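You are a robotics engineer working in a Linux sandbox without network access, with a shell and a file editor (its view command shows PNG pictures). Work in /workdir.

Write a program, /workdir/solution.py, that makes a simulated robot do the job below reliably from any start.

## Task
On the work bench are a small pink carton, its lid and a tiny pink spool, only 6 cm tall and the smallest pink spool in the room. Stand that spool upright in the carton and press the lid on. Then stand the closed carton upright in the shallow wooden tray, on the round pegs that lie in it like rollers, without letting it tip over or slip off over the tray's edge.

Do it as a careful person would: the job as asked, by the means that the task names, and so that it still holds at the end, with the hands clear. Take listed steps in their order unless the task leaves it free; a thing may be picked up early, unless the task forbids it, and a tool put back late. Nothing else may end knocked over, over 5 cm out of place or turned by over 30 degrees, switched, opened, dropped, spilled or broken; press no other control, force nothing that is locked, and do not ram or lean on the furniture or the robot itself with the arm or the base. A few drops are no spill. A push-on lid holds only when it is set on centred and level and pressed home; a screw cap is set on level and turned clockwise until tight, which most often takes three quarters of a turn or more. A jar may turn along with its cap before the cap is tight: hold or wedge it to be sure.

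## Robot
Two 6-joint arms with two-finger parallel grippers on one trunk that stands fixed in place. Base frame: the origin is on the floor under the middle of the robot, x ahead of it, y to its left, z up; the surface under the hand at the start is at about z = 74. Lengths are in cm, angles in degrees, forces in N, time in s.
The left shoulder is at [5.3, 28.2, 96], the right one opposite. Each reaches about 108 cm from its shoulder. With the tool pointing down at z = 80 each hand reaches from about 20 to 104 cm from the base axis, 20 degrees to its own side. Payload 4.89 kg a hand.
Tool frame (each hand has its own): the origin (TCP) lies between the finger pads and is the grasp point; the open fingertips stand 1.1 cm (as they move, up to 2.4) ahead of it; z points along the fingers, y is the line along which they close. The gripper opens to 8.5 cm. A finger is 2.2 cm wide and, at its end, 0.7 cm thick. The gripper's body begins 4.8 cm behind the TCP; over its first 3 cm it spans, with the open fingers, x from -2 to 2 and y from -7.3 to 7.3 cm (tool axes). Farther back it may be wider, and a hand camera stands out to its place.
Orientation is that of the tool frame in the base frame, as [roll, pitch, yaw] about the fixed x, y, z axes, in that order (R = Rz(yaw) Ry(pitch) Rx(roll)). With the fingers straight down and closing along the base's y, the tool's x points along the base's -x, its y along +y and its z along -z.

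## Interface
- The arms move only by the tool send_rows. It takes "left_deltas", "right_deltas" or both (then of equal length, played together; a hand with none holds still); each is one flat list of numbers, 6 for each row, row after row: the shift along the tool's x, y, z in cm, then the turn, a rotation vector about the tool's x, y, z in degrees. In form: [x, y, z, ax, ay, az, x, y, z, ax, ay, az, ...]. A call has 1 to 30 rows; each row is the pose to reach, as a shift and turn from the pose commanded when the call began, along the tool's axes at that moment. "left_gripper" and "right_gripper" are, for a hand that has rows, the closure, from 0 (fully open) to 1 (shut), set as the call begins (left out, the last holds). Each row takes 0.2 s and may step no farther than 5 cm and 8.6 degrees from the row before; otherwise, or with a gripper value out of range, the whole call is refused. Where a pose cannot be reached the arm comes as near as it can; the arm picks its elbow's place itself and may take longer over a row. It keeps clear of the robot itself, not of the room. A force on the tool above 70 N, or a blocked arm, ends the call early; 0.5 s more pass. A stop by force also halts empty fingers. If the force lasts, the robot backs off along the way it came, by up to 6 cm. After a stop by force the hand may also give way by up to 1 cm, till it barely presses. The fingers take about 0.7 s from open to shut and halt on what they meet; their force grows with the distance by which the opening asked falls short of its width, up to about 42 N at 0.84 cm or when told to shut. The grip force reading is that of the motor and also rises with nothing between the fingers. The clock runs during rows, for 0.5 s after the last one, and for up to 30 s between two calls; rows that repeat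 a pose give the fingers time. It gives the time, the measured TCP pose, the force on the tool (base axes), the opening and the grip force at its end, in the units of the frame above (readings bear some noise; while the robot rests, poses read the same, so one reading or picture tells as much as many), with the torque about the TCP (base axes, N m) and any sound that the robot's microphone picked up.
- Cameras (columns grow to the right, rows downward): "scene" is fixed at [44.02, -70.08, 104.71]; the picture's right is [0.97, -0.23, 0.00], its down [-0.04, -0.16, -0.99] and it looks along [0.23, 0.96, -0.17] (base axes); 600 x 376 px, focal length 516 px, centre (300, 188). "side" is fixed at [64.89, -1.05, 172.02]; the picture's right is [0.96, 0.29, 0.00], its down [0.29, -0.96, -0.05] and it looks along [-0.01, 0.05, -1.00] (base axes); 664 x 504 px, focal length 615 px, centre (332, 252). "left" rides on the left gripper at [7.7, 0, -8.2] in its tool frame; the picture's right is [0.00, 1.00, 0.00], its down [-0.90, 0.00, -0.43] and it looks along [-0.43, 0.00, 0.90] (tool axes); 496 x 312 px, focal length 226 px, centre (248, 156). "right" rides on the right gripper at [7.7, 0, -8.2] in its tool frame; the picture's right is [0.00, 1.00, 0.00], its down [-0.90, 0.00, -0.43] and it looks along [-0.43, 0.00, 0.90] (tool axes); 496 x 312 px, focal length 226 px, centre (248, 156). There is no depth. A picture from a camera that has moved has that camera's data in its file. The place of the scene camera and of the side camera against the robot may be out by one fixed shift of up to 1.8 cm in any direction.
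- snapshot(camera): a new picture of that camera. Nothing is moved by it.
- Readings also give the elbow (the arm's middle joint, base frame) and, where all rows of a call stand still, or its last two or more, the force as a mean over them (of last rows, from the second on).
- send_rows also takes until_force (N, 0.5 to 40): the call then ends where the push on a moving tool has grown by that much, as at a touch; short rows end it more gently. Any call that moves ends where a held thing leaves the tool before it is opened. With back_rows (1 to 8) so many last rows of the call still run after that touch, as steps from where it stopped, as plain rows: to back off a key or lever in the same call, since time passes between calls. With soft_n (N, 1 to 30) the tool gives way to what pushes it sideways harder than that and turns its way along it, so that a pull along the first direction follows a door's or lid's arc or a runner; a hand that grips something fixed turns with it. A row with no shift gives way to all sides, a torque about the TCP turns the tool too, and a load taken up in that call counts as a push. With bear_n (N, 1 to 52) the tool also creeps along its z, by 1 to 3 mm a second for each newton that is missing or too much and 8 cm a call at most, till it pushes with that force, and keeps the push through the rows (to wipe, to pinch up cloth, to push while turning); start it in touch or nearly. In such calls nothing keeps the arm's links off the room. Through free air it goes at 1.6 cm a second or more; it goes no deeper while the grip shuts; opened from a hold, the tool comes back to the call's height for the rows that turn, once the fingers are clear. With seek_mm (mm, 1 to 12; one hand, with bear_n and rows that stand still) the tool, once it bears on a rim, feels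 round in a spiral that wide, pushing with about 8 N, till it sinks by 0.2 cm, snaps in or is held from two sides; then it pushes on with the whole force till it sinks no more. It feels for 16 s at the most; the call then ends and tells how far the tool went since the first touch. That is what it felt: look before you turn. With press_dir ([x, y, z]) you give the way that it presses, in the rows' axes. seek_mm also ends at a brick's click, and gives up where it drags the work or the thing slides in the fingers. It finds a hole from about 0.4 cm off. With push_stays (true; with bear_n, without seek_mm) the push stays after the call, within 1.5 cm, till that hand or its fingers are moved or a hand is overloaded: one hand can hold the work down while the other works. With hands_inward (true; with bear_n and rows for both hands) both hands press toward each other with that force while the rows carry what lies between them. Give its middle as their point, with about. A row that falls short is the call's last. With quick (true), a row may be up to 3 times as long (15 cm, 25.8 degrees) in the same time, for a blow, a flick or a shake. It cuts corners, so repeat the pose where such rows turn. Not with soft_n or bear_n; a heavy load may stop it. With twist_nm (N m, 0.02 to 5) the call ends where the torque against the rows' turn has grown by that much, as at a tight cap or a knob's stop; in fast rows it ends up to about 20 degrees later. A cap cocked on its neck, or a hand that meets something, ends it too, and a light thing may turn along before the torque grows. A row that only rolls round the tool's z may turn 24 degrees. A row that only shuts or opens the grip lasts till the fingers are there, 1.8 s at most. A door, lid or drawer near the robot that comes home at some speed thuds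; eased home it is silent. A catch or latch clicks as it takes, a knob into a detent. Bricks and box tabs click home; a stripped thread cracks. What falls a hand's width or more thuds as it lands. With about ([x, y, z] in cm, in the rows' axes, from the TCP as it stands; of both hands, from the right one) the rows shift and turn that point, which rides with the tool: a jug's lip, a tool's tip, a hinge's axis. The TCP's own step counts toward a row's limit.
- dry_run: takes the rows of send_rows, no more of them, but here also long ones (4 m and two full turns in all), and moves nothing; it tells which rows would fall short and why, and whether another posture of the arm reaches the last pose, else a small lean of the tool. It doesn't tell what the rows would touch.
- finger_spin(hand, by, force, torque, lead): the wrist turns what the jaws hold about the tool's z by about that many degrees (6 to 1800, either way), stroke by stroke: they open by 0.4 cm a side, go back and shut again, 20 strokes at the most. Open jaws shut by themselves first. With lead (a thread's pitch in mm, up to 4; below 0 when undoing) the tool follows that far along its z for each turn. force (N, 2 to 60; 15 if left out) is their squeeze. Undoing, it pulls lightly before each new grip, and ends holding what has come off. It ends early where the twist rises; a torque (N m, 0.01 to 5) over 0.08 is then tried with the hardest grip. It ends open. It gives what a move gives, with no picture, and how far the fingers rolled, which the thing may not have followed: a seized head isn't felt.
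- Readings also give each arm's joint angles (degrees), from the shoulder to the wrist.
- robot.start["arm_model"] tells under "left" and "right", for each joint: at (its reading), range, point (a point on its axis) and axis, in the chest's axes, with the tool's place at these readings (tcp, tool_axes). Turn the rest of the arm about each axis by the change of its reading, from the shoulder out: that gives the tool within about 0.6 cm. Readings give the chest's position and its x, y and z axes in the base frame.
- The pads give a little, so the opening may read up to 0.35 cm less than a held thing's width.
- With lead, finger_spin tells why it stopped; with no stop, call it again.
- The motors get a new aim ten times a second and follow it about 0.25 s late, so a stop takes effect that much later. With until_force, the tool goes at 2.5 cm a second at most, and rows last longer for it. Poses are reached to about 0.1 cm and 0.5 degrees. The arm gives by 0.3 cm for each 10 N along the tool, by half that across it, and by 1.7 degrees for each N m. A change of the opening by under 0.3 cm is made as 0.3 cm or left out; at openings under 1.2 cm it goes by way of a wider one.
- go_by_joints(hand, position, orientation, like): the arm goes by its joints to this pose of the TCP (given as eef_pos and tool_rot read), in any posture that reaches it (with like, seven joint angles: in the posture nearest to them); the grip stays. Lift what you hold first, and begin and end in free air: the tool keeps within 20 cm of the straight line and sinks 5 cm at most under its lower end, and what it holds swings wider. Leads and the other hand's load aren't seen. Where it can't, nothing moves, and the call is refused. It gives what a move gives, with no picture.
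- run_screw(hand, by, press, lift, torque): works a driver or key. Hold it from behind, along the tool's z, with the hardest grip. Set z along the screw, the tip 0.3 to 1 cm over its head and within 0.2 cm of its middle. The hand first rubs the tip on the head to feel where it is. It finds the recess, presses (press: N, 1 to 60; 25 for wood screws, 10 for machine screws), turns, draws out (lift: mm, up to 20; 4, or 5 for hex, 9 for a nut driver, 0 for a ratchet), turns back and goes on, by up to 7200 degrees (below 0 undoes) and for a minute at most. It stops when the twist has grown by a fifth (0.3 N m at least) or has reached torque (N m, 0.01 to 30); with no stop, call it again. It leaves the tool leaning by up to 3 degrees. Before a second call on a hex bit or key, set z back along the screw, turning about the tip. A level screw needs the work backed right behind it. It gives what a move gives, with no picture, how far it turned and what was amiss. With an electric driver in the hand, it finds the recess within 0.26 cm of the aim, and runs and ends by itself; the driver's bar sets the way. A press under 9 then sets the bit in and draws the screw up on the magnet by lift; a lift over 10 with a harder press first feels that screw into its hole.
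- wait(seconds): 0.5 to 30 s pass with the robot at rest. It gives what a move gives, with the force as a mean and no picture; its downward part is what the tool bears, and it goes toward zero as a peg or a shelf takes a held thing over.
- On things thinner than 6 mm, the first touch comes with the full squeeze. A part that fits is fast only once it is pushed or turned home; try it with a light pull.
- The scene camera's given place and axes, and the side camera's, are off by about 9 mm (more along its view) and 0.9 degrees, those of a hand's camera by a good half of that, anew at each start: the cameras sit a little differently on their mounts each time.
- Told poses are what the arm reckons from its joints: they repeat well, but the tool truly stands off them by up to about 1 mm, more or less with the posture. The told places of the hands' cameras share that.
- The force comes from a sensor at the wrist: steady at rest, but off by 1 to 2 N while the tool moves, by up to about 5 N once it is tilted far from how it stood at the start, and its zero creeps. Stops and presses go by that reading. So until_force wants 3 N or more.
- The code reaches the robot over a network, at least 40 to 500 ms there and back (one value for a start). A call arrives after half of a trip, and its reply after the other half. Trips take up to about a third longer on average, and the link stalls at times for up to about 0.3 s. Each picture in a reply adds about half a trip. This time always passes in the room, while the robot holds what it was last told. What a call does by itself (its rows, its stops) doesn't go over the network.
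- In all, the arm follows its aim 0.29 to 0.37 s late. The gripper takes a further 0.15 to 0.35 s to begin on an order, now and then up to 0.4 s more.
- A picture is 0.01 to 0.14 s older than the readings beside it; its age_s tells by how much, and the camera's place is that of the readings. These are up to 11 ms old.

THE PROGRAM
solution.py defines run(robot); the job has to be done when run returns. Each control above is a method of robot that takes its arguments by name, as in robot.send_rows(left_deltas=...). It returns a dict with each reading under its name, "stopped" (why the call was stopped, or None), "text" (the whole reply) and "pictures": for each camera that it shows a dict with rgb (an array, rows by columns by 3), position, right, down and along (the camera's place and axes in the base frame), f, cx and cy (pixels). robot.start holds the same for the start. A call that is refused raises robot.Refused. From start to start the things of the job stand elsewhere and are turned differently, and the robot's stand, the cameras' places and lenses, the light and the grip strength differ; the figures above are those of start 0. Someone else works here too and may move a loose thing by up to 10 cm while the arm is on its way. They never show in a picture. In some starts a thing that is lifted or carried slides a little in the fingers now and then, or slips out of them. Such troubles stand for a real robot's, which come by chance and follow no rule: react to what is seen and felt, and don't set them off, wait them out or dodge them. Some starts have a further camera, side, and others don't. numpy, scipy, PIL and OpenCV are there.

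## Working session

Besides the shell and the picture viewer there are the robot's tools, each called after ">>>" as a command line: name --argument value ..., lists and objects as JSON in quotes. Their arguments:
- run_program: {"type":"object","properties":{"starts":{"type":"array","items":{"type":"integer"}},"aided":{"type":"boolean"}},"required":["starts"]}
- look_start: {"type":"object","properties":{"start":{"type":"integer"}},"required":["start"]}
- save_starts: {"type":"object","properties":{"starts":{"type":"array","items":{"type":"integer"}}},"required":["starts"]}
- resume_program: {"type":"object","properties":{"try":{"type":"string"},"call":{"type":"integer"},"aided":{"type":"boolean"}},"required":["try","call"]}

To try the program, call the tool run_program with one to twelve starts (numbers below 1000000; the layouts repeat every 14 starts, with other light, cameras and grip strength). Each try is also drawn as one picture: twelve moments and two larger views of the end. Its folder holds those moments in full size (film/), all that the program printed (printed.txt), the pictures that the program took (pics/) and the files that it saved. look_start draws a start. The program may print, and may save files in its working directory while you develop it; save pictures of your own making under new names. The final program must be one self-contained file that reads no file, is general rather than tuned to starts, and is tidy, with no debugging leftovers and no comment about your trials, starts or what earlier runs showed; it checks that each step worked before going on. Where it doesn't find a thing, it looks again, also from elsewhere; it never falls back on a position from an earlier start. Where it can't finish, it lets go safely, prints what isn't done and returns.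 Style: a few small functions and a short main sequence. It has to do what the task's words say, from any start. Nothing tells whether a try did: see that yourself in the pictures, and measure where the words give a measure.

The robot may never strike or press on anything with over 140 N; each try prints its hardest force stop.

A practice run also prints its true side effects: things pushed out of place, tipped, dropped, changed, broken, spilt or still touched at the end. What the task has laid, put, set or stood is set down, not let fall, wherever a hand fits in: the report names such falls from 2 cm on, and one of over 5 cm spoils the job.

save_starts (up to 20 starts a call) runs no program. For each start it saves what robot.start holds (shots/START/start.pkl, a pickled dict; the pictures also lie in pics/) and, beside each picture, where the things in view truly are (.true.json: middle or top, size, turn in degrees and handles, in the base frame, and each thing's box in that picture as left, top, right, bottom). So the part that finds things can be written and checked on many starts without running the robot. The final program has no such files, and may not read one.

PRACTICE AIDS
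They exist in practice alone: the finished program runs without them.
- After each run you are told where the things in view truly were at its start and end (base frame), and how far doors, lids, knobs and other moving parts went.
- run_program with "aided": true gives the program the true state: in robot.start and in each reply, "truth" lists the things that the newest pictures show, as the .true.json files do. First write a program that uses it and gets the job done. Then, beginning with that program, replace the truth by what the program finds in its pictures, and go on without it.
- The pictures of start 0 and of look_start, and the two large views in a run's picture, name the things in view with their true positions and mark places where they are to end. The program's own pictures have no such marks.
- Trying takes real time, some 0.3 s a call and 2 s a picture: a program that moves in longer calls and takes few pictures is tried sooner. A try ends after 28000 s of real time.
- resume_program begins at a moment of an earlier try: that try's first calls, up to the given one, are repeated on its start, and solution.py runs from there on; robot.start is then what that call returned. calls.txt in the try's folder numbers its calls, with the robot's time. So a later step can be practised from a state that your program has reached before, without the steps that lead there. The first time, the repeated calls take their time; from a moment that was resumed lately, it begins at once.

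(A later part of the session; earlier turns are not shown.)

>>> run_program --starts '[100,101,102,103,104,105,106,107,108,109,110,111]'

```text
start 100: the program ran to its end; ended at 195 s after 118 calls; force stops 0; side effects: none; picture: runs/025_start100/film.png
truly, at the start (base frame, cm): yarn spool middle [58.6, 19.0, 76.8], turned 103.0 degrees; label box top [53.4, -12.5, 74.4], turned 169.0 degrees; label box middle [53.4, -12.5, 77.4], turned 169.0 degrees; peg tray top [86.5, 17.5, 74.5], turned -90.0 degrees; start ring middle [77.8, 28.7, 74.3], turned -90.0 degrees; box lid middle [65.0, -13.0, 74.6], turned -90.0 degrees; spare peg middle [86.5, 20.3, 75.3], turned -90.0 degrees; spare peg middle [86.5, 17.3, 75.3], turned -90.0 degrees; peg tray middle [86.5, 17.5, 75.4], turned -90.0 degrees; spare peg middle [86.5, 14.3, 75.3], turned -90.0 degrees; zero key middle [84.2, 6.9, 77.5], slid to -0.0 (shut 0.0, open 0.4); old warp slip middle [81.5, -22.5, 74.0], its own corners [[78.3, -15.9, 74.0], [77.2, -28.5, 74.0], [84.7, -29.2, 74.0], [85.8, -16.5, 74.0]], 100% lying open; end counter middle [83.0, 5.0, 75.7], turned -90.0 degrees; count key middle [84.2, 3.5, 77.5], slid to -0.0 (shut 0.0, open 0.4); shuttle drawer middle [68.6, 30.7, 62.6], slid to 0.0 (shut 0.0, open 30.0); pencil middle [85.0, -31.5, 74.4], turned -2.0 degrees
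truly, at the end (base frame, cm): yarn spool middle [86.3, 16.4, 79.3], turned 101.0 degrees; label box top [86.4, 16.3, 76.4], turned 179.0 degrees; label box middle [86.4, 16.3, 79.4], turned 179.0 degrees; peg tray top [86.5, 17.5, 74.5], turned -90.0 degrees; box lid middle [86.4, 16.3, 82.4], turned 180.0 degrees; zero key middle [84.2, 6.9, 77.5], slid to -0.0 (shut 0.0, open 0.4); count key middle [84.2, 3.5, 77.5], slid to -0.0 (shut 0.0, open 0.4); spare peg middle [86.5, 14.3, 75.3], turned -90.0 degrees; end counter middle [83.0, 5.0, 75.7], turned -90.0 degrees; spare peg middle [86.5, 17.3, 75.3], turned -90.0 degrees; peg tray middle [86.5, 17.5, 75.4], turned -90.0 degrees; spare peg middle [86.5, 20.3, 75.3], turned -90.0 degrees; warp cone middle [105.0, 22.0, 82.0], turned -90.0 degrees; warp card middle [81.0, -8.0, 74.0], turned -86.0 degrees; start ring middle [77.8, 28.7, 74.3], turned -90.0 degrees; yarn cone middle [117.0, 7.5, 81.0], turned -90.0 degrees
truly, parts that move: zero key slides from 0 (shut) to 4 (open) mm: -0 at the start, -0 to -0 on the way, -0 at the end; count key slides from 0 (shut) to 4 (open) mm: -0 at the start, -0 to -0 on the way, -0 at the end; shuttle drawer slides from 0 (shut) to 300 (open) mm: 0 at the start, 0 to 0 on the way, 0 at the end; tool drawer slides from 0 (shut) to 300 (open) mm: 0 at the start, 0 to 0 on the way, 0 at the end
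Done.

start 101: the program ran to its end; ended at 183 s after 128 calls; force stops 0; side effects: none; picture: runs/025_start101/film.png
truly, at the start (base frame, cm): yarn spool middle [59.5, 18.3, 76.8], turned -9.0 degrees; label box top [65.4, -2.3, 74.4], turned 44.0 degrees; label box middle [65.4, -2.3, 77.4], turned 44.0 degrees; peg tray top [86.5, 17.5, 74.5], turned -90.0 degrees; box lid middle [65.0, -13.0, 74.6], turned -90.0 degrees; start ring middle [77.8, 28.7, 74.3], turned -90.0 degrees; old warp slip middle [81.5, -22.5, 74.0], its own corners [[78.3, -15.9, 74.0], [77.2, -28.5, 74.0], [84.7, -29.2, 74.0], [85.8, -16.5, 74.0]], 100% lying open; pencil middle [85.0, -31.5, 74.4], turned -2.0 degrees; warp card middle [81.0, -8.0, 74.0], turned -86.0 degrees; spare peg middle [86.5, 20.3, 75.3], turned -90.0 degrees; shuttle drawer middle [68.6, 30.7, 62.6], slid to 0.0 (shut 0.0, open 30.0); spare peg middle [86.5, 17.3, 75.3], turned -90.0 degrees; zero key middle [84.2, 6.9, 77.5], slid to -0.0 (shut 0.0, open 0.4); peg tray middle [86.5, 17.5, 75.4], turned -90.0 degrees; spare peg middle [86.5, 14.3, 75.3], turned -90.0 degrees; end counter middle [83.0, 5.0, 75.7], turned -90.0 degrees
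truly, at the end (base frame, cm): yarn spool middle [86.4, 16.3, 79.3], turned -6.0 degrees; label box top [86.3, 16.2, 76.4], turned 1.0 degrees; label box middle [86.3, 16.2, 79.4], turned 1.0 degrees; peg tray top [86.5, 17.5, 74.5], turned -90.0 degrees; box lid middle [86.3, 16.3, 82.4], turned 0.0 degrees; zero key middle [84.2, 6.9, 77.5], slid to -0.0 (shut 0.0, open 0.4); count key middle [84.2, 3.5, 77.5], slid to -0.0 (shut 0.0, open 0.4); spare peg middle [86.5, 14.3, 75.3], turned -90.0 degrees; end counter middle [83.0, 5.0, 75.7], turned -90.0 degrees; spare peg middle [86.5, 17.3, 75.3], turned -90.0 degrees; peg tray middle [86.5, 17.5, 75.4], turned -90.0 degrees; spare peg middle [86.5, 20.3, 75.3], turned -90.0 degrees; warp cone middle [105.0, 22.0, 82.0], turned -90.0 degrees; start ring middle [77.8, 28.7, 74.3], turned -90.0 degrees; warp card middle [81.0, -8.0, 74.0], turned -86.0 degrees; yarn cone middle [117.0, 7.5, 81.0], turned -90.0 degrees
truly, parts that move: shuttle drawer slides from 0 (shut) to 300 (open) mm: 0 at the start, 0 to 0 on the way, 0 at the end; zero key slides from 0 (shut) to 4 (open) mm: -0 at the start, -0 to -0 on the way, -0 at the end; count key slides from 0 (shut) to 4 (open) mm: -0 at the start, -0 to -0 on the way, -0 at the end
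Done.

start 102: the program ran to its end; ended at 167 s after 120 calls; force stops 0; side effects: none; picture: runs/025_start102/film.png
truly, at the start (base frame, cm): yarn spool middle [68.8, 4.8, 76.8], turned -19.0 degrees; label box top [57.3, -25.1, 74.4], turned 88.0 degrees; label box middle [57.3, -25.1, 77.4], turned 88.0 degrees; peg tray top [91.5, 12.5, 74.5], turned -90.0 degrees; start ring middle [82.8, 23.7, 74.3], turned -90.0 degrees; box lid middle [70.0, -18.0, 74.6], turned -90.0 degrees; zero key middle [89.2, 1.9, 77.5], slid to -0.0 (shut 0.0, open 0.4); shuttle drawer middle [73.6, 25.7, 62.6], slid to 0.0 (shut 0.0, open 30.0); spare peg middle [91.5, 15.3, 75.3], turned -90.0 degrees; end counter middle [88.0, 0.0, 75.7], turned -90.0 degrees; spare peg middle [91.5, 12.3, 75.3], turned -90.0 degrees; peg tray middle [91.5, 12.5, 75.4], turned -90.0 degrees; spare peg middle [91.5, 9.3, 75.3], turned -90.0 degrees; count key middle [89.2, -1.5, 77.5], slid to -0.0 (shut 0.0, open 0.4); pencil middle [90.0, -36.5, 74.4], turned -2.0 degrees; old warp slip middle [86.5, -27.5, 74.0], its own corners [[83.3, -20.8, 74.0], [82.2, -33.5, 74.0], [89.7, -34.2, 74.0], [90.8, -21.5, 74.0]], 100% lying open
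truly, at the end (base frame, cm): yarn spool middle [89.2, 13.4, 79.3], turned -22.0 degrees; label box top [89.3, 13.5, 76.4], turned 180.0 degrees; label box middle [89.3, 13.5, 79.4], turned 180.0 degrees; peg tray top [91.5, 12.5, 74.5], turned -90.0 degrees; box lid middle [89.3, 13.5, 82.4], turned 0.0 degrees; spare peg middle [91.5, 15.4, 75.3], turned -90.0 degrees; spare peg middle [91.5, 12.3, 75.3], turned -90.0 degrees; peg tray middle [91.5, 12.5, 75.4], turned -90.0 degrees; spare peg middle [91.5, 9.3, 75.3], turned -90.0 degrees; start ring middle [82.8, 23.7, 74.3], turned -90.0 degrees; zero key middle [89.2, 1.9, 77.5], slid to -0.0 (shut 0.0, open 0.4); warp cone middle [110.0, 17.0, 82.0], turned -90.0 degrees; count key middle [89.2, -1.5, 77.5], slid to -0.0 (shut 0.0, open 0.4); end counter middle [88.0, 0.0, 75.7], turned -90.0 degrees; warp yarn middle [96.9, 41.5, 74.2]; yarn cone middle [122.5, 14.0, 81.0], turned -90.0 degrees
truly, parts that move: zero key slides from 0 (shut) to 4 (open) mm: -0 at the start, -0 to -0 on the way, -0 at the end; shuttle drawer slides from 0 (shut) to 300 (open) mm: 0 at the start, 0 to 0 on the way, 0 at the end; count key slides from 0 (shut) to 4 (open) mm: -0 at the start, -0 to -0 on the way, -0 at the end; tool drawer slides from 0 (shut) to 300 (open) mm: 0 at the start, 0 to 0 on the way, 0 at the end
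Done.

start 103: the program ran to its end; ended at 221 s after 122 calls; force stops 0; side effects: none; picture: runs/025_start103/film.png
truly, at the start (base frame, cm): yarn spool middle [62.9, 36.6, 76.8], turned 18.0 degrees; label box top [74.9, 3.6, 74.4], turned -74.0 degrees; label box middle [74.9, 3.6, 77.4], turned -74.0 degrees; peg tray top [86.5, 17.5, 74.5], turned -90.0 degrees; box lid middle [65.0, -13.0, 74.6], turned -90.0 degrees; start ring middle [77.8, 28.7, 74.3], turned -90.0 degrees; warp card middle [81.0, -8.0, 74.0], turned -86.0 degrees; old warp slip middle [81.5, -22.5, 74.0], its own corners [[78.3, -15.9, 74.0], [77.2, -28.5, 74.0], [84.7, -29.2, 74.0], [85.8, -16.5, 74.0]], 100% lying open; warp yarn middle [91.9, 46.5, 74.2]; shuttle drawer middle [68.6, 30.7, 62.6], slid to 0.0 (shut 0.0, open 30.0); spare peg middle [86.5, 20.3, 75.3], turned -90.0 degrees; count key middle [84.2, 3.5, 77.5], slid to -0.0 (shut 0.0, open 0.4); end counter middle [83.0, 5.0, 75.7], turned -90.0 degrees; spare peg middle [86.5, 17.3, 75.3], turned -90.0 degrees; peg tray middle [86.5, 17.5, 75.4], turned -90.0 degrees; zero key middle [84.2, 6.9, 77.5], slid to -0.0 (shut 0.0, open 0.4)
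truly, at the end (base frame, cm): yarn spool middle [86.4, 18.7, 79.3], turned -159.0 degrees; label box top [86.4, 18.7, 76.4], turned -179.0 degrees; label box middle [86.4, 18.7, 79.4], turned -179.0 degrees; peg tray top [86.5, 17.5, 74.5], turned -90.0 degrees; box lid middle [86.4, 18.7, 82.4], turned -179.0 degrees; zero key middle [84.2, 6.9, 77.5], slid to -0.0 (shut 0.0, open 0.4); count key middle [84.2, 3.5, 77.5], slid to -0.0 (shut 0.0, open 0.4); spare peg middle [86.5, 14.3, 75.3], turned -90.0 degrees; spare peg middle [86.5, 17.3, 75.3], turned -90.0 degrees; peg tray middle [86.5, 17.5, 75.4], turned -90.0 degrees; spare peg middle [86.5, 20.3, 75.3], turned -90.0 degrees; end counter middle [83.0, 5.0, 75.7], turned -90.0 degrees; warp cone middle [105.0, 22.0, 82.0], turned -90.0 degrees; start ring middle [77.8, 28.7, 74.3], turned -90.0 degrees; warp card middle [81.0, -8.0, 74.0], turned -86.0 degrees; yarn cone middle [117.0, 7.5, 81.0], turned -90.0 degrees
truly, parts that move: shuttle drawer slides from 0 (shut) to 300 (open) mm: 0 at the start, 0 to 0 on the way, 0 at the end; count key slides from 0 (shut) to 4 (open) mm: -0 at the start, -0 to -0 on the way, -0 at the end; zero key slides from 0 (shut) to 4 (open) mm: -0 at the start, -0 to -0 on the way, -0 at the end; tool drawer slides from 0 (shut) to 300 (open) mm: 0 at the start, 0 to 0 on the way, 0 at the end
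Done.

start 104: the program ran to its end; ended at 180 s after 117 calls; force stops 0; side effects: none; picture: runs/025_start104/film.png
truly, at the start (base frame, cm): yarn spool middle [62.6, 32.6, 76.8], turned 73.0 degrees; label box top [75.3, 6.3, 74.4], turned -4.0 degrees; label box middle [75.3, 6.3, 77.4], turned -4.0 degrees; peg tray top [86.5, 17.5, 74.5], turned -90.0 degrees; box lid middle [65.0, -13.0, 74.6], turned -90.0 degrees; start ring middle [77.8, 28.7, 74.3], turned -90.0 degrees; spare peg middle [86.5, 20.3, 75.3], turned -90.0 degrees; old warp slip middle [81.5, -22.5, 74.0], its own corners [[78.3, -15.9, 74.0], [77.2, -28.5, 74.0], [84.7, -29.2, 74.0], [85.8, -16.5, 74.0]], 100% lying open; spare peg middle [86.5, 17.3, 75.3], turned -90.0 degrees; warp card middle [81.0, -8.0, 74.0], turned -86.0 degrees; warp yarn middle [91.9, 46.5, 74.2]; peg tray middle [86.5, 17.5, 75.4], turned -90.0 degrees; spare peg middle [86.5, 14.3, 75.3], turned -90.0 degrees; pencil middle [85.0, -31.5, 74.4], turned -2.0 degrees; zero key middle [84.2, 6.9, 77.5], slid to -0.0 (shut 0.0, open 0.4); shuttle drawer middle [68.6, 30.7, 62.6], slid to 0.0 (shut 0.0, open 30.0)
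truly, at the end (base frame, cm): yarn spool middle [86.3, 18.6, 79.3], turned 77.0 degrees; label box top [86.4, 18.6, 76.4], turned 0.0 degrees; label box middle [86.4, 18.6, 79.4], turned 0.0 degrees; peg tray top [86.5, 17.5, 74.5], turned -90.0 degrees; box lid middle [86.4, 18.6, 82.4], turned -180.0 degrees; zero key middle [84.2, 6.9, 77.5], slid to -0.0 (shut 0.0, open 0.4); count key middle [84.2, 3.5, 77.5], slid to -0.0 (shut 0.0, open 0.4); spare peg middle [86.5, 14.3, 75.3], turned -90.0 degrees; spare peg middle [86.5, 17.3, 75.3], turned -90.0 degrees; peg tray middle [86.5, 17.5, 75.4], turned -90.0 degrees; spare peg middle [86.5, 20.3, 75.3], turned -90.0 degrees; end counter middle [83.0, 5.0, 75.7], turned -90.0 degrees; warp cone middle [105.0, 22.0, 82.0], turned -90.0 degrees; start ring middle [77.8, 28.7, 74.3], turned -90.0 degrees; warp card middle [81.0, -8.0, 74.0], turned -86.0 degrees; yarn cone middle [117.0, 7.5, 81.0], turned -90.0 degrees
truly, parts that move: zero key slides from 0 (shut) to 4 (open) mm: -0 at the start, -0 to -0 on the way, -0 at the end; shuttle drawer slides from 0 (shut) to 300 (open) mm: 0 at the start, 0 to 0 on the way, 0 at the end; count key slides from 0 (shut) to 4 (open) mm: -0 at the start, -0 to -0 on the way, -0 at the end; tool drawer slides from 0 (shut) to 300 (open) mm: 0 at the start, 0 to 0 on the way, 0 at the end
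Done.

start 105: the program ran to its end; ended at 172 s after 128 calls; force stops 0; side effects: none; picture: runs/025_start105/film.png
truly, at the start (base frame, cm): yarn spool middle [57.1, 5.5, 76.8], turned 172.0 degrees; label box top [48.9, -9.8, 74.4], turned -26.0 degrees; label box middle [48.9, -9.8, 77.4], turned -26.0 degrees; peg tray top [81.5, 17.5, 74.5], turned -90.0 degrees; old warp slip middle [76.5, -22.5, 74.0], its own corners [[73.3, -15.9, 74.0], [72.2, -28.5, 74.0], [79.7, -29.2, 74.0], [80.8, -16.5, 74.0]], 100% lying open; pencil middle [80.0, -31.5, 74.4], turned -2.0 degrees; box lid middle [60.0, -13.0, 74.6], turned -90.0 degrees; start ring middle [72.8, 28.7, 74.3], turned -90.0 degrees; woven sample middle [82.7, -45.2, 74.1], its own corners [[72.1, -34.4, 74.2], [72.6, -56.1, 74.1], [92.6, -55.7, 74.1], [92.1, -34.0, 74.1]], 100% lying open; spare peg middle [81.5, 20.3, 75.3], turned -90.0 degrees; spare peg middle [81.5, 17.3, 75.3], turned -90.0 degrees; peg tray middle [81.5, 17.5, 75.4], turned -90.0 degrees; warp card middle [76.0, -8.0, 74.0], turned -86.0 degrees; zero key middle [79.2, 6.9, 77.5], slid to -0.0 (shut 0.0, open 0.4); spare peg middle [81.5, 14.3, 75.3], turned -90.0 degrees; count key middle [79.2, 3.5, 77.5], slid to -0.0 (shut 0.0, open 0.4)
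truly, at the end (base frame, cm): yarn spool middle [81.3, 16.2, 79.3], turned -12.0 degrees; label box top [81.3, 16.2, 76.4], turned 180.0 degrees; label box middle [81.3, 16.2, 79.4], turned 180.0 degrees; peg tray top [81.5, 17.5, 74.5], turned -90.0 degrees; box lid middle [81.3, 16.2, 82.4], turned 179.0 degrees; zero key middle [79.2, 6.9, 77.5], slid to -0.0 (shut 0.0, open 0.4); count key middle [79.2, 3.5, 77.5], slid to -0.0 (shut 0.0, open 0.4); spare peg middle [81.5, 14.3, 75.3], turned -90.0 degrees; end counter middle [78.0, 5.0, 75.7], turned -90.0 degrees; spare peg middle [81.5, 17.3, 75.3], turned -90.0 degrees; peg tray middle [81.5, 17.5, 75.4], turned -90.0 degrees; spare peg middle [81.5, 20.3, 75.3], turned -90.0 degrees; warp cone middle [100.0, 22.0, 82.0], turned -90.0 degrees; start ring middle [72.8, 28.7, 74.3], turned -90.0 degrees; warp card middle [76.0, -8.0, 74.0], turned -86.0 degrees; leftover yarn middle [99.1, -13.4, 75.7]
truly, parts that move: zero key slides from 0 (shut) to 4 (open) mm: -0 at the start, -0 to -0 on the way, -0 at the end; count key slides from 0 (shut) to 4 (open) mm: -0 at the start, -0 to -0 on the way, -0 at the end; tool drawer slides from 0 (shut) to 300 (open) mm: 0 at the start, 0 to 0 on the way, 0 at the end
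Done.

start 106: the program ran to its end; ended at 202 s after 129 calls; force stops 0; side effects: none; picture: runs/025_start106/film.png
truly, at the start (base frame, cm): yarn spool middle [64.8, 20.0, 76.8], turned -39.0 degrees; label box top [53.0, -24.2, 74.4], turned -59.0 degrees; label box middle [53.0, -24.2, 77.4], turned -59.0 degrees; peg tray top [86.5, 12.5, 74.5], turned -90.0 degrees; box lid middle [65.0, -18.0, 74.6], turned -90.0 degrees; start ring middle [77.8, 23.7, 74.3], turned -90.0 degrees; old warp slip middle [81.5, -27.5, 74.0], its own corners [[78.3, -20.8, 74.0], [77.2, -33.5, 74.0], [84.7, -34.2, 74.0], [85.8, -21.5, 74.0]], 100% lying open; pencil middle [85.0, -36.5, 74.4], turned -2.0 degrees; spare peg middle [86.5, 15.3, 75.3], turned -90.0 degrees; spare peg middle [86.5, 12.3, 75.3], turned -90.0 degrees; peg tray middle [86.5, 12.5, 75.4], turned -90.0 degrees; zero key middle [84.2, 1.9, 77.5], slid to -0.0 (shut 0.0, open 0.4); spare peg middle [86.5, 9.3, 75.3], turned -90.0 degrees; warp card middle [81.0, -13.0, 74.0], turned -86.0 degrees; tool drawer middle [68.6, -41.8, 62.6], slid to 0.0 (shut 0.0, open 30.0); end counter middle [83.0, 0.0, 75.7], turned -90.0 degrees
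truly, at the end (base frame, cm): yarn spool middle [86.4, 13.6, 79.3], turned 144.0 degrees; label box top [86.4, 13.6, 76.4], turned 179.0 degrees; label box middle [86.4, 13.6, 79.4], turned 179.0 degrees; peg tray top [86.5, 12.5, 74.5], turned -90.0 degrees; box lid middle [86.4, 13.6, 82.4], turned -180.0 degrees; zero key middle [84.2, 1.9, 77.5], slid to -0.0 (shut 0.0, open 0.4); count key middle [84.2, -1.5, 77.5], slid to -0.0 (shut 0.0, open 0.4); spare peg middle [86.5, 9.3, 75.3], turned -90.0 degrees; spare peg middle [86.5, 12.3, 75.3], turned -90.0 degrees; peg tray middle [86.5, 12.5, 75.4], turned -90.0 degrees; spare peg middle [86.5, 15.3, 75.3], turned -90.0 degrees; end counter middle [83.0, 0.0, 75.7], turned -90.0 degrees; warp cone middle [105.0, 17.0, 82.0], turned -90.0 degrees; start ring middle [77.8, 23.7, 74.3], turned -90.0 degrees; warp card middle [81.0, -13.0, 74.0], turned -86.0 degrees; yarn cone middle [117.0, 2.5, 81.0], turned -90.0 degrees
truly, parts that move: zero key slides from 0 (shut) to 4 (open) mm: -0 at the start, -0 to -0 on the way, -0 at the end; tool drawer slides from 0 (shut) to 300 (open) mm: 0 at the start, 0 to 0 on the way, 0 at the end; count key slides from 0 (shut) to 4 (open) mm: -0 at the start, -0 to -0 on the way, -0 at the end
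Done.

start 107: the program ran to its end; ended at 199 s after 118 calls; force stops 0; side effects: none; picture: runs/025_start107/film.png
truly, at the start (base frame, cm): yarn spool middle [52.7, 0.3, 76.8], turned -173.0 degrees; label box top [54.6, -7.0, 74.4], turned -76.0 degrees; label box middle [54.6, -7.0, 77.4], turned -76.0 degrees; peg tray top [86.5, 17.5, 74.5], turned -90.0 degrees; start ring middle [77.8, 28.7, 74.3], turned -90.0 degrees; box lid middle [65.0, -13.0, 74.6], turned -90.0 degrees; spare peg middle [86.5, 20.3, 75.3], turned -90.0 degrees; spare peg middle [86.5, 17.3, 75.3], turned -90.0 degrees; peg tray middle [86.5, 17.5, 75.4], turned -90.0 degrees; zero key middle [84.2, 6.9, 77.5], slid to -0.0 (shut 0.0, open 0.4); spare peg middle [86.5, 14.3, 75.3], turned -90.0 degrees; end counter middle [83.0, 5.0, 75.7], turned -90.0 degrees; count key middle [84.2, 3.5, 77.5], slid to -0.0 (shut 0.0, open 0.4); shuttle drawer middle [68.6, 30.7, 62.6], slid to 0.0 (shut 0.0, open 30.0)
truly, at the end (base frame, cm): yarn spool middle [86.4, 18.6, 79.3], turned 11.0 degrees; label box top [86.3, 18.6, 76.4], turned 179.0 degrees; label box middle [86.3, 18.6, 79.4], turned 179.0 degrees; peg tray top [86.5, 17.5, 74.5], turned -90.0 degrees; box lid middle [86.3, 18.6, 82.4], turned 180.0 degrees; zero key middle [84.2, 6.9, 77.5], slid to -0.0 (shut 0.0, open 0.4); count key middle [84.2, 3.5, 77.5], slid to -0.0 (shut 0.0, open 0.4); spare peg middle [86.5, 14.3, 75.3], turned -90.0 degrees; spare peg middle [86.5, 17.3, 75.3], turned -90.0 degrees; peg tray middle [86.5, 17.5, 75.4], turned -90.0 degrees; spare peg middle [86.5, 20.3, 75.3], turned -90.0 degrees; end counter middle [83.0, 5.0, 75.7], turned -90.0 degrees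; warp cone middle [105.0, 22.0, 82.0], turned -90.0 degrees; start ring middle [77.8, 28.7, 74.3], turned -90.0 degrees; warp card middle [81.0, -8.0, 74.0], turned -86.0 degrees; yarn cone middle [117.0, 7.5, 81.0], turned -90.0 degrees
truly, parts that move: zero key slides from 0 (shut) to 4 (open) mm: -0 at the start, -0 to -0 on the way, -0 at the end; count key slides from 0 (shut) to 4 (open) mm: -0 at the start, -0 to -0 on the way, -0 at the end; shuttle drawer slides from 0 (shut) to 300 (open) mm: 0 at the start, 0 to 0 on the way, 0 at the end; tool drawer slides from 0 (shut) to 300 (open) mm: 0 at the start, 0 to 0 on the way, 0 at the end
Done.

start 108: the program ran to its end; ended at 184 s after 128 calls; force stops 0; side effects: none; picture: runs/025_start108/film.png
truly, at the start (base frame, cm): yarn spool middle [65.3, 10.3, 76.8], turned 2.0 degrees; label box top [74.9, 6.0, 74.4], turned 38.0 degrees; label box middle [74.9, 6.0, 77.4], turned 38.0 degrees; peg tray top [86.5, 17.5, 74.5], turned -90.0 degrees; start ring middle [77.8, 28.7, 74.3], turned -90.0 degrees; box lid middle [65.0, -13.0, 74.6], turned -90.0 degrees; old warp slip middle [81.5, -22.5, 74.0], its own corners [[78.3, -15.9, 74.0], [77.2, -28.5, 74.0], [84.7, -29.2, 74.0], [85.8, -16.5, 74.0]], 100% lying open; pencil middle [85.0, -31.5, 74.4], turned -2.0 degrees; spare peg middle [86.5, 20.3, 75.3], turned -90.0 degrees; spare peg middle [86.5, 17.3, 75.3], turned -90.0 degrees; peg tray middle [86.5, 17.5, 75.4], turned -90.0 degrees; spare peg middle [86.5, 14.3, 75.3], turned -90.0 degrees; woven sample middle [87.7, -45.2, 74.1], its own corners [[77.1, -34.4, 74.2], [77.6, -56.1, 74.1], [97.6, -55.7, 74.1], [97.1, -34.0, 74.1]], 100% lying open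; warp card middle [81.0, -8.0, 74.0], turned -86.0 degrees; zero key middle [84.2, 6.9, 77.5], slid to -0.0 (shut 0.0, open 0.4); shuttle drawer middle [68.6, 30.7, 62.6], slid to 0.0 (shut 0.0, open 30.0)
truly, at the end (base frame, cm): yarn spool middle [86.2, 16.4, 79.3], turned 2.0 degrees; label box top [86.3, 16.3, 76.4], turned 0.0 degrees; label box middle [86.3, 16.3, 79.4], turned 0.0 degrees; peg tray top [86.5, 17.5, 74.5], turned -90.0 degrees; box lid middle [86.3, 16.3, 82.4], turned 180.0 degrees; zero key middle [84.2, 6.9, 77.5], slid to -0.0 (shut 0.0, open 0.4); count key middle [84.2, 3.5, 77.5], slid to -0.0 (shut 0.0, open 0.4); spare peg middle [86.5, 14.3, 75.3], turned -90.0 degrees; end counter middle [83.0, 5.0, 75.7], turned -90.0 degrees; spare peg middle [86.5, 17.3, 75.3], turned -90.0 degrees; peg tray middle [86.5, 17.5, 75.4], turned -90.0 degrees; spare peg middle [86.5, 20.3, 75.3], turned -90.0 degrees; warp cone middle [105.0, 22.0, 82.0], turned -90.0 degrees; warp card middle [81.0, -8.0, 74.0], turned -86.0 degrees; start ring middle [77.8, 28.7, 74.3], turned -90.0 degrees; yarn cone middle [117.0, 7.5, 81.0], turned -90.0 degrees
truly, parts that move: zero key slides from 0 (shut) to 4 (open) mm: -0 at the start, -0 to -0 on the way, -0 at the end; shuttle drawer slides from 0 (shut) to 300 (open) mm: 0 at the start, 0 to 0 on the way, 0 at the end; count key slides from 0 (shut) to 4 (open) mm: -0 at the start, -0 to -0 on the way, -0 at the end
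Done.

start 109: the program ran to its end; ended at 161 s after 118 calls; force stops 0; side effects: none; picture: runs/025_start109/film.png
truly, at the start (base frame, cm): yarn spool middle [66.7, 9.9, 76.8], turned 51.0 degrees; label box top [52.4, 3.8, 74.4], turned 39.0 degrees; label box middle [52.4, 3.8, 77.4], turned 39.0 degrees; peg tray top [86.5, 22.5, 74.5], turned -90.0 degrees; box lid middle [65.0, -8.0, 74.6], turned -90.0 degrees; start ring middle [77.8, 33.7, 74.3], turned -90.0 degrees; shuttle drawer middle [68.6, 35.7, 62.6], slid to 0.0 (shut 0.0, open 30.0); old warp slip middle [81.5, -17.5, 74.0], its own corners [[78.3, -10.9, 74.0], [77.2, -23.5, 74.0], [84.7, -24.2, 74.0], [85.8, -11.5, 74.0]], 100% lying open; spare peg middle [86.5, 25.3, 75.3], turned -90.0 degrees; warp card middle [81.0, -3.0, 74.0], turned -86.0 degrees; spare peg middle [86.5, 22.3, 75.3], turned -90.0 degrees; peg tray middle [86.5, 22.5, 75.4], turned -90.0 degrees
truly, at the end (base frame, cm): yarn spool middle [86.5, 23.6, 79.3], turned 52.0 degrees; label box top [86.5, 23.6, 76.4], turned 0.0 degrees; label box middle [86.5, 23.6, 79.4], turned 0.0 degrees; peg tray top [86.5, 22.5, 74.5], turned -90.0 degrees; box lid middle [86.5, 23.6, 82.4], turned -180.0 degrees; zero key middle [84.2, 11.9, 77.5], slid to -0.0 (shut 0.0, open 0.4); count key middle [84.2, 8.5, 77.5], slid to -0.0 (shut 0.0, open 0.4); spare peg middle [86.5, 19.3, 75.3], turned -90.0 degrees; spare peg middle [86.5, 22.3, 75.3], turned -90.0 degrees; peg tray middle [86.5, 22.5, 75.4], turned -90.0 degrees; spare peg middle [86.5, 25.3, 75.3], turned -90.0 degrees; end counter middle [83.0, 10.0, 75.7], turned -90.0 degrees; warp cone middle [105.0, 27.0, 82.0], turned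 -90.0 degrees; start ring middle [77.8, 33.7, 74.3], turned -90.0 degrees; warp card middle [81.0, -3.0, 74.0], turned -86.0 degrees; yarn cone middle [117.0, 12.5, 81.0], turned -90.0 degrees
truly, parts that move: shuttle drawer slides from 0 (shut) to 300 (open) mm: 0 at the start, 0 to 0 on the way, 0 at the end; zero key slides from 0 (shut) to 4 (open) mm: -0 at the start, -0 to -0 on the way, -0 at the end; count key slides from 0 (shut) to 4 (open) mm: -0 at the start, -0 to -0 on the way, -0 at the end; tool drawer slides from 0 (shut) to 300 (open) mm: 0 at the start, 0 to 0 on the way, 0 at the end
Done.

start 110: the program ran to its end; ended at 166 s after 114 calls; force stops 0; side effects: none; picture: runs/025_start110/film.png
truly, at the start (base frame, cm): yarn spool middle [67.1, 16.9, 76.8], turned 109.0 degrees; label box top [67.8, -3.4, 74.4], turned 155.0 degrees; label box middle [67.8, -3.4, 77.4], turned 155.0 degrees; peg tray top [86.5, 17.5, 74.5], turned -90.0 degrees; box lid middle [65.0, -13.0, 74.6], turned -90.0 degrees; old warp slip middle [81.5, -22.5, 74.0], its own corners [[78.3, -15.9, 74.0], [77.2, -28.5, 74.0], [84.7, -29.2, 74.0], [85.8, -16.5, 74.0]], 100% lying open; start ring middle [77.8, 28.7, 74.3], turned -90.0 degrees; warp card middle [81.0, -8.0, 74.0], turned -86.0 degrees; pencil middle [85.0, -31.5, 74.4], turned -2.0 degrees; shuttle drawer middle [68.6, 30.7, 62.6], slid to 0.0 (shut 0.0, open 30.0); count key middle [84.2, 3.5, 77.5], slid to -0.0 (shut 0.0, open 0.4); spare peg middle [86.5, 20.3, 75.3], turned -90.0 degrees; end counter middle [83.0, 5.0, 75.7], turned -90.0 degrees; zero key middle [84.2, 6.9, 77.5], slid to -0.0 (shut 0.0, open 0.4); spare peg middle [86.5, 17.3, 75.3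], turned -90.0 degrees; peg tray middle [86.5, 17.5, 75.4], turned -90.0 degrees
truly, at the end (base frame, cm): yarn spool middle [86.4, 16.2, 79.3], turned -74.0 degrees; label box top [86.4, 16.3, 76.4], turned 0.0 degrees; label box middle [86.4, 16.3, 79.4], turned 0.0 degrees; peg tray top [86.5, 17.5, 74.5], turned -90.0 degrees; box lid middle [86.4, 16.3, 82.4], turned 180.0 degrees; zero key middle [84.2, 6.9, 77.5], slid to -0.0 (shut 0.0, open 0.4); count key middle [84.2, 3.5, 77.5], slid to -0.0 (shut 0.0, open 0.4); spare peg middle [86.5, 14.3, 75.3], turned -90.0 degrees; end counter middle [83.0, 5.0, 75.7], turned -90.0 degrees; spare peg middle [86.5, 17.3, 75.3], turned -90.0 degrees; peg tray middle [86.5, 17.5, 75.4], turned -90.0 degrees; spare peg middle [86.5, 20.3, 75.3], turned -90.0 degrees; warp cone middle [105.0, 22.0, 82.0], turned -90.0 degrees; warp card middle [81.0, -8.0, 74.0], turned -86.0 degrees; start ring middle [77.8, 28.7, 74.3], turned -90.0 degrees; leftover yarn middle [104.1, -13.4, 75.7]
truly, parts that move: shuttle drawer slides from 0 (shut) to 300 (open) mm: 0 at the start, 0 to 0 on the way, 0 at the end; count key slides from 0 (shut) to 4 (open) mm: -0 at the start, -0 to -0 on the way, -0 at the end; zero key slides from 0 (shut) to 4 (open) mm: -0 at the start, -0 to -0 on the way, -0 at the end
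Done.

start 111: the program ran to its end; ended at 178 s after 118 calls; force stops 0; side effects: none; picture: runs/025_start111/film.png
truly, at the start (base frame, cm): yarn spool middle [74.4, 29.8, 76.8], turned -70.0 degrees; label box top [56.4, -8.1, 74.4], turned -111.0 degrees; label box middle [56.4, -8.1, 77.4], turned -111.0 degrees; peg tray top [86.5, 12.5, 74.5], turned -90.0 degrees; box lid middle [65.0, -18.0, 74.6], turned -90.0 degrees; old warp slip middle [81.5, -27.5, 74.0], its own corners [[78.3, -20.9, 74.0], [77.2, -33.5, 74.0], [84.7, -34.2, 74.0], [85.8, -21.5, 74.0]], 100% lying open; pencil middle [85.0, -36.5, 74.4], turned -2.0 degrees; warp card middle [81.0, -13.0, 74.0], turned -86.0 degrees; start ring middle [77.8, 23.7, 74.3], turned -90.0 degrees; tool drawer middle [68.6, -41.8, 62.6], slid to 0.0 (shut 0.0, open 30.0)
truly, at the end (base frame, cm): yarn spool middle [86.3, 13.7, 79.3], turned 115.0 degrees; label box top [86.3, 13.6, 76.4], turned -180.0 degrees; label box middle [86.3, 13.6, 79.4], turned -180.0 degrees; peg tray top [86.5, 12.5, 74.5], turned -90.0 degrees; box lid middle [86.3, 13.6, 82.4], turned -180.0 degrees; zero key middle [84.2, 1.9, 77.5], slid to -0.0 (shut 0.0, open 0.4); count key middle [84.2, -1.5, 77.5], slid to -0.0 (shut 0.0, open 0.4); spare peg middle [86.5, 9.3, 75.3], turned -90.0 degrees; spare peg middle [86.5, 12.3, 75.3], turned -90.0 degrees; peg tray middle [86.5, 12.5, 75.4], turned -90.0 degrees; spare peg middle [86.5, 15.3, 75.3], turned -90.0 degrees; end counter middle [83.0, 0.0, 75.7], turned -90.0 degrees; warp cone middle [105.0, 17.0, 82.0], turned -90.0 degrees; start ring middle [77.8, 23.7, 74.3], turned -90.0 degrees; warp card middle [81.0, -13.0,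 74.0], turned -86.0 degrees; yarn cone middle [117.0, 2.5, 81.0], turned -90.0 degrees
truly, parts that move: tool drawer slides from 0 (shut) to 300 (open) mm: 0 at the start, 0 to 0 on the way, 0 at the end; zero key slides from 0 (shut) to 4 (open) mm: -0 at the start, -0 to -0 on the way, -0 at the end; count key slides from 0 (shut) to 4 (open) mm: -0 at the start, -0 to -0 on the way, -0 at the end; shuttle drawer slides from 0 (shut) to 300 (open) mm: 0 at the start, 0 to 0 on the way, 0 at the end
Done.
```

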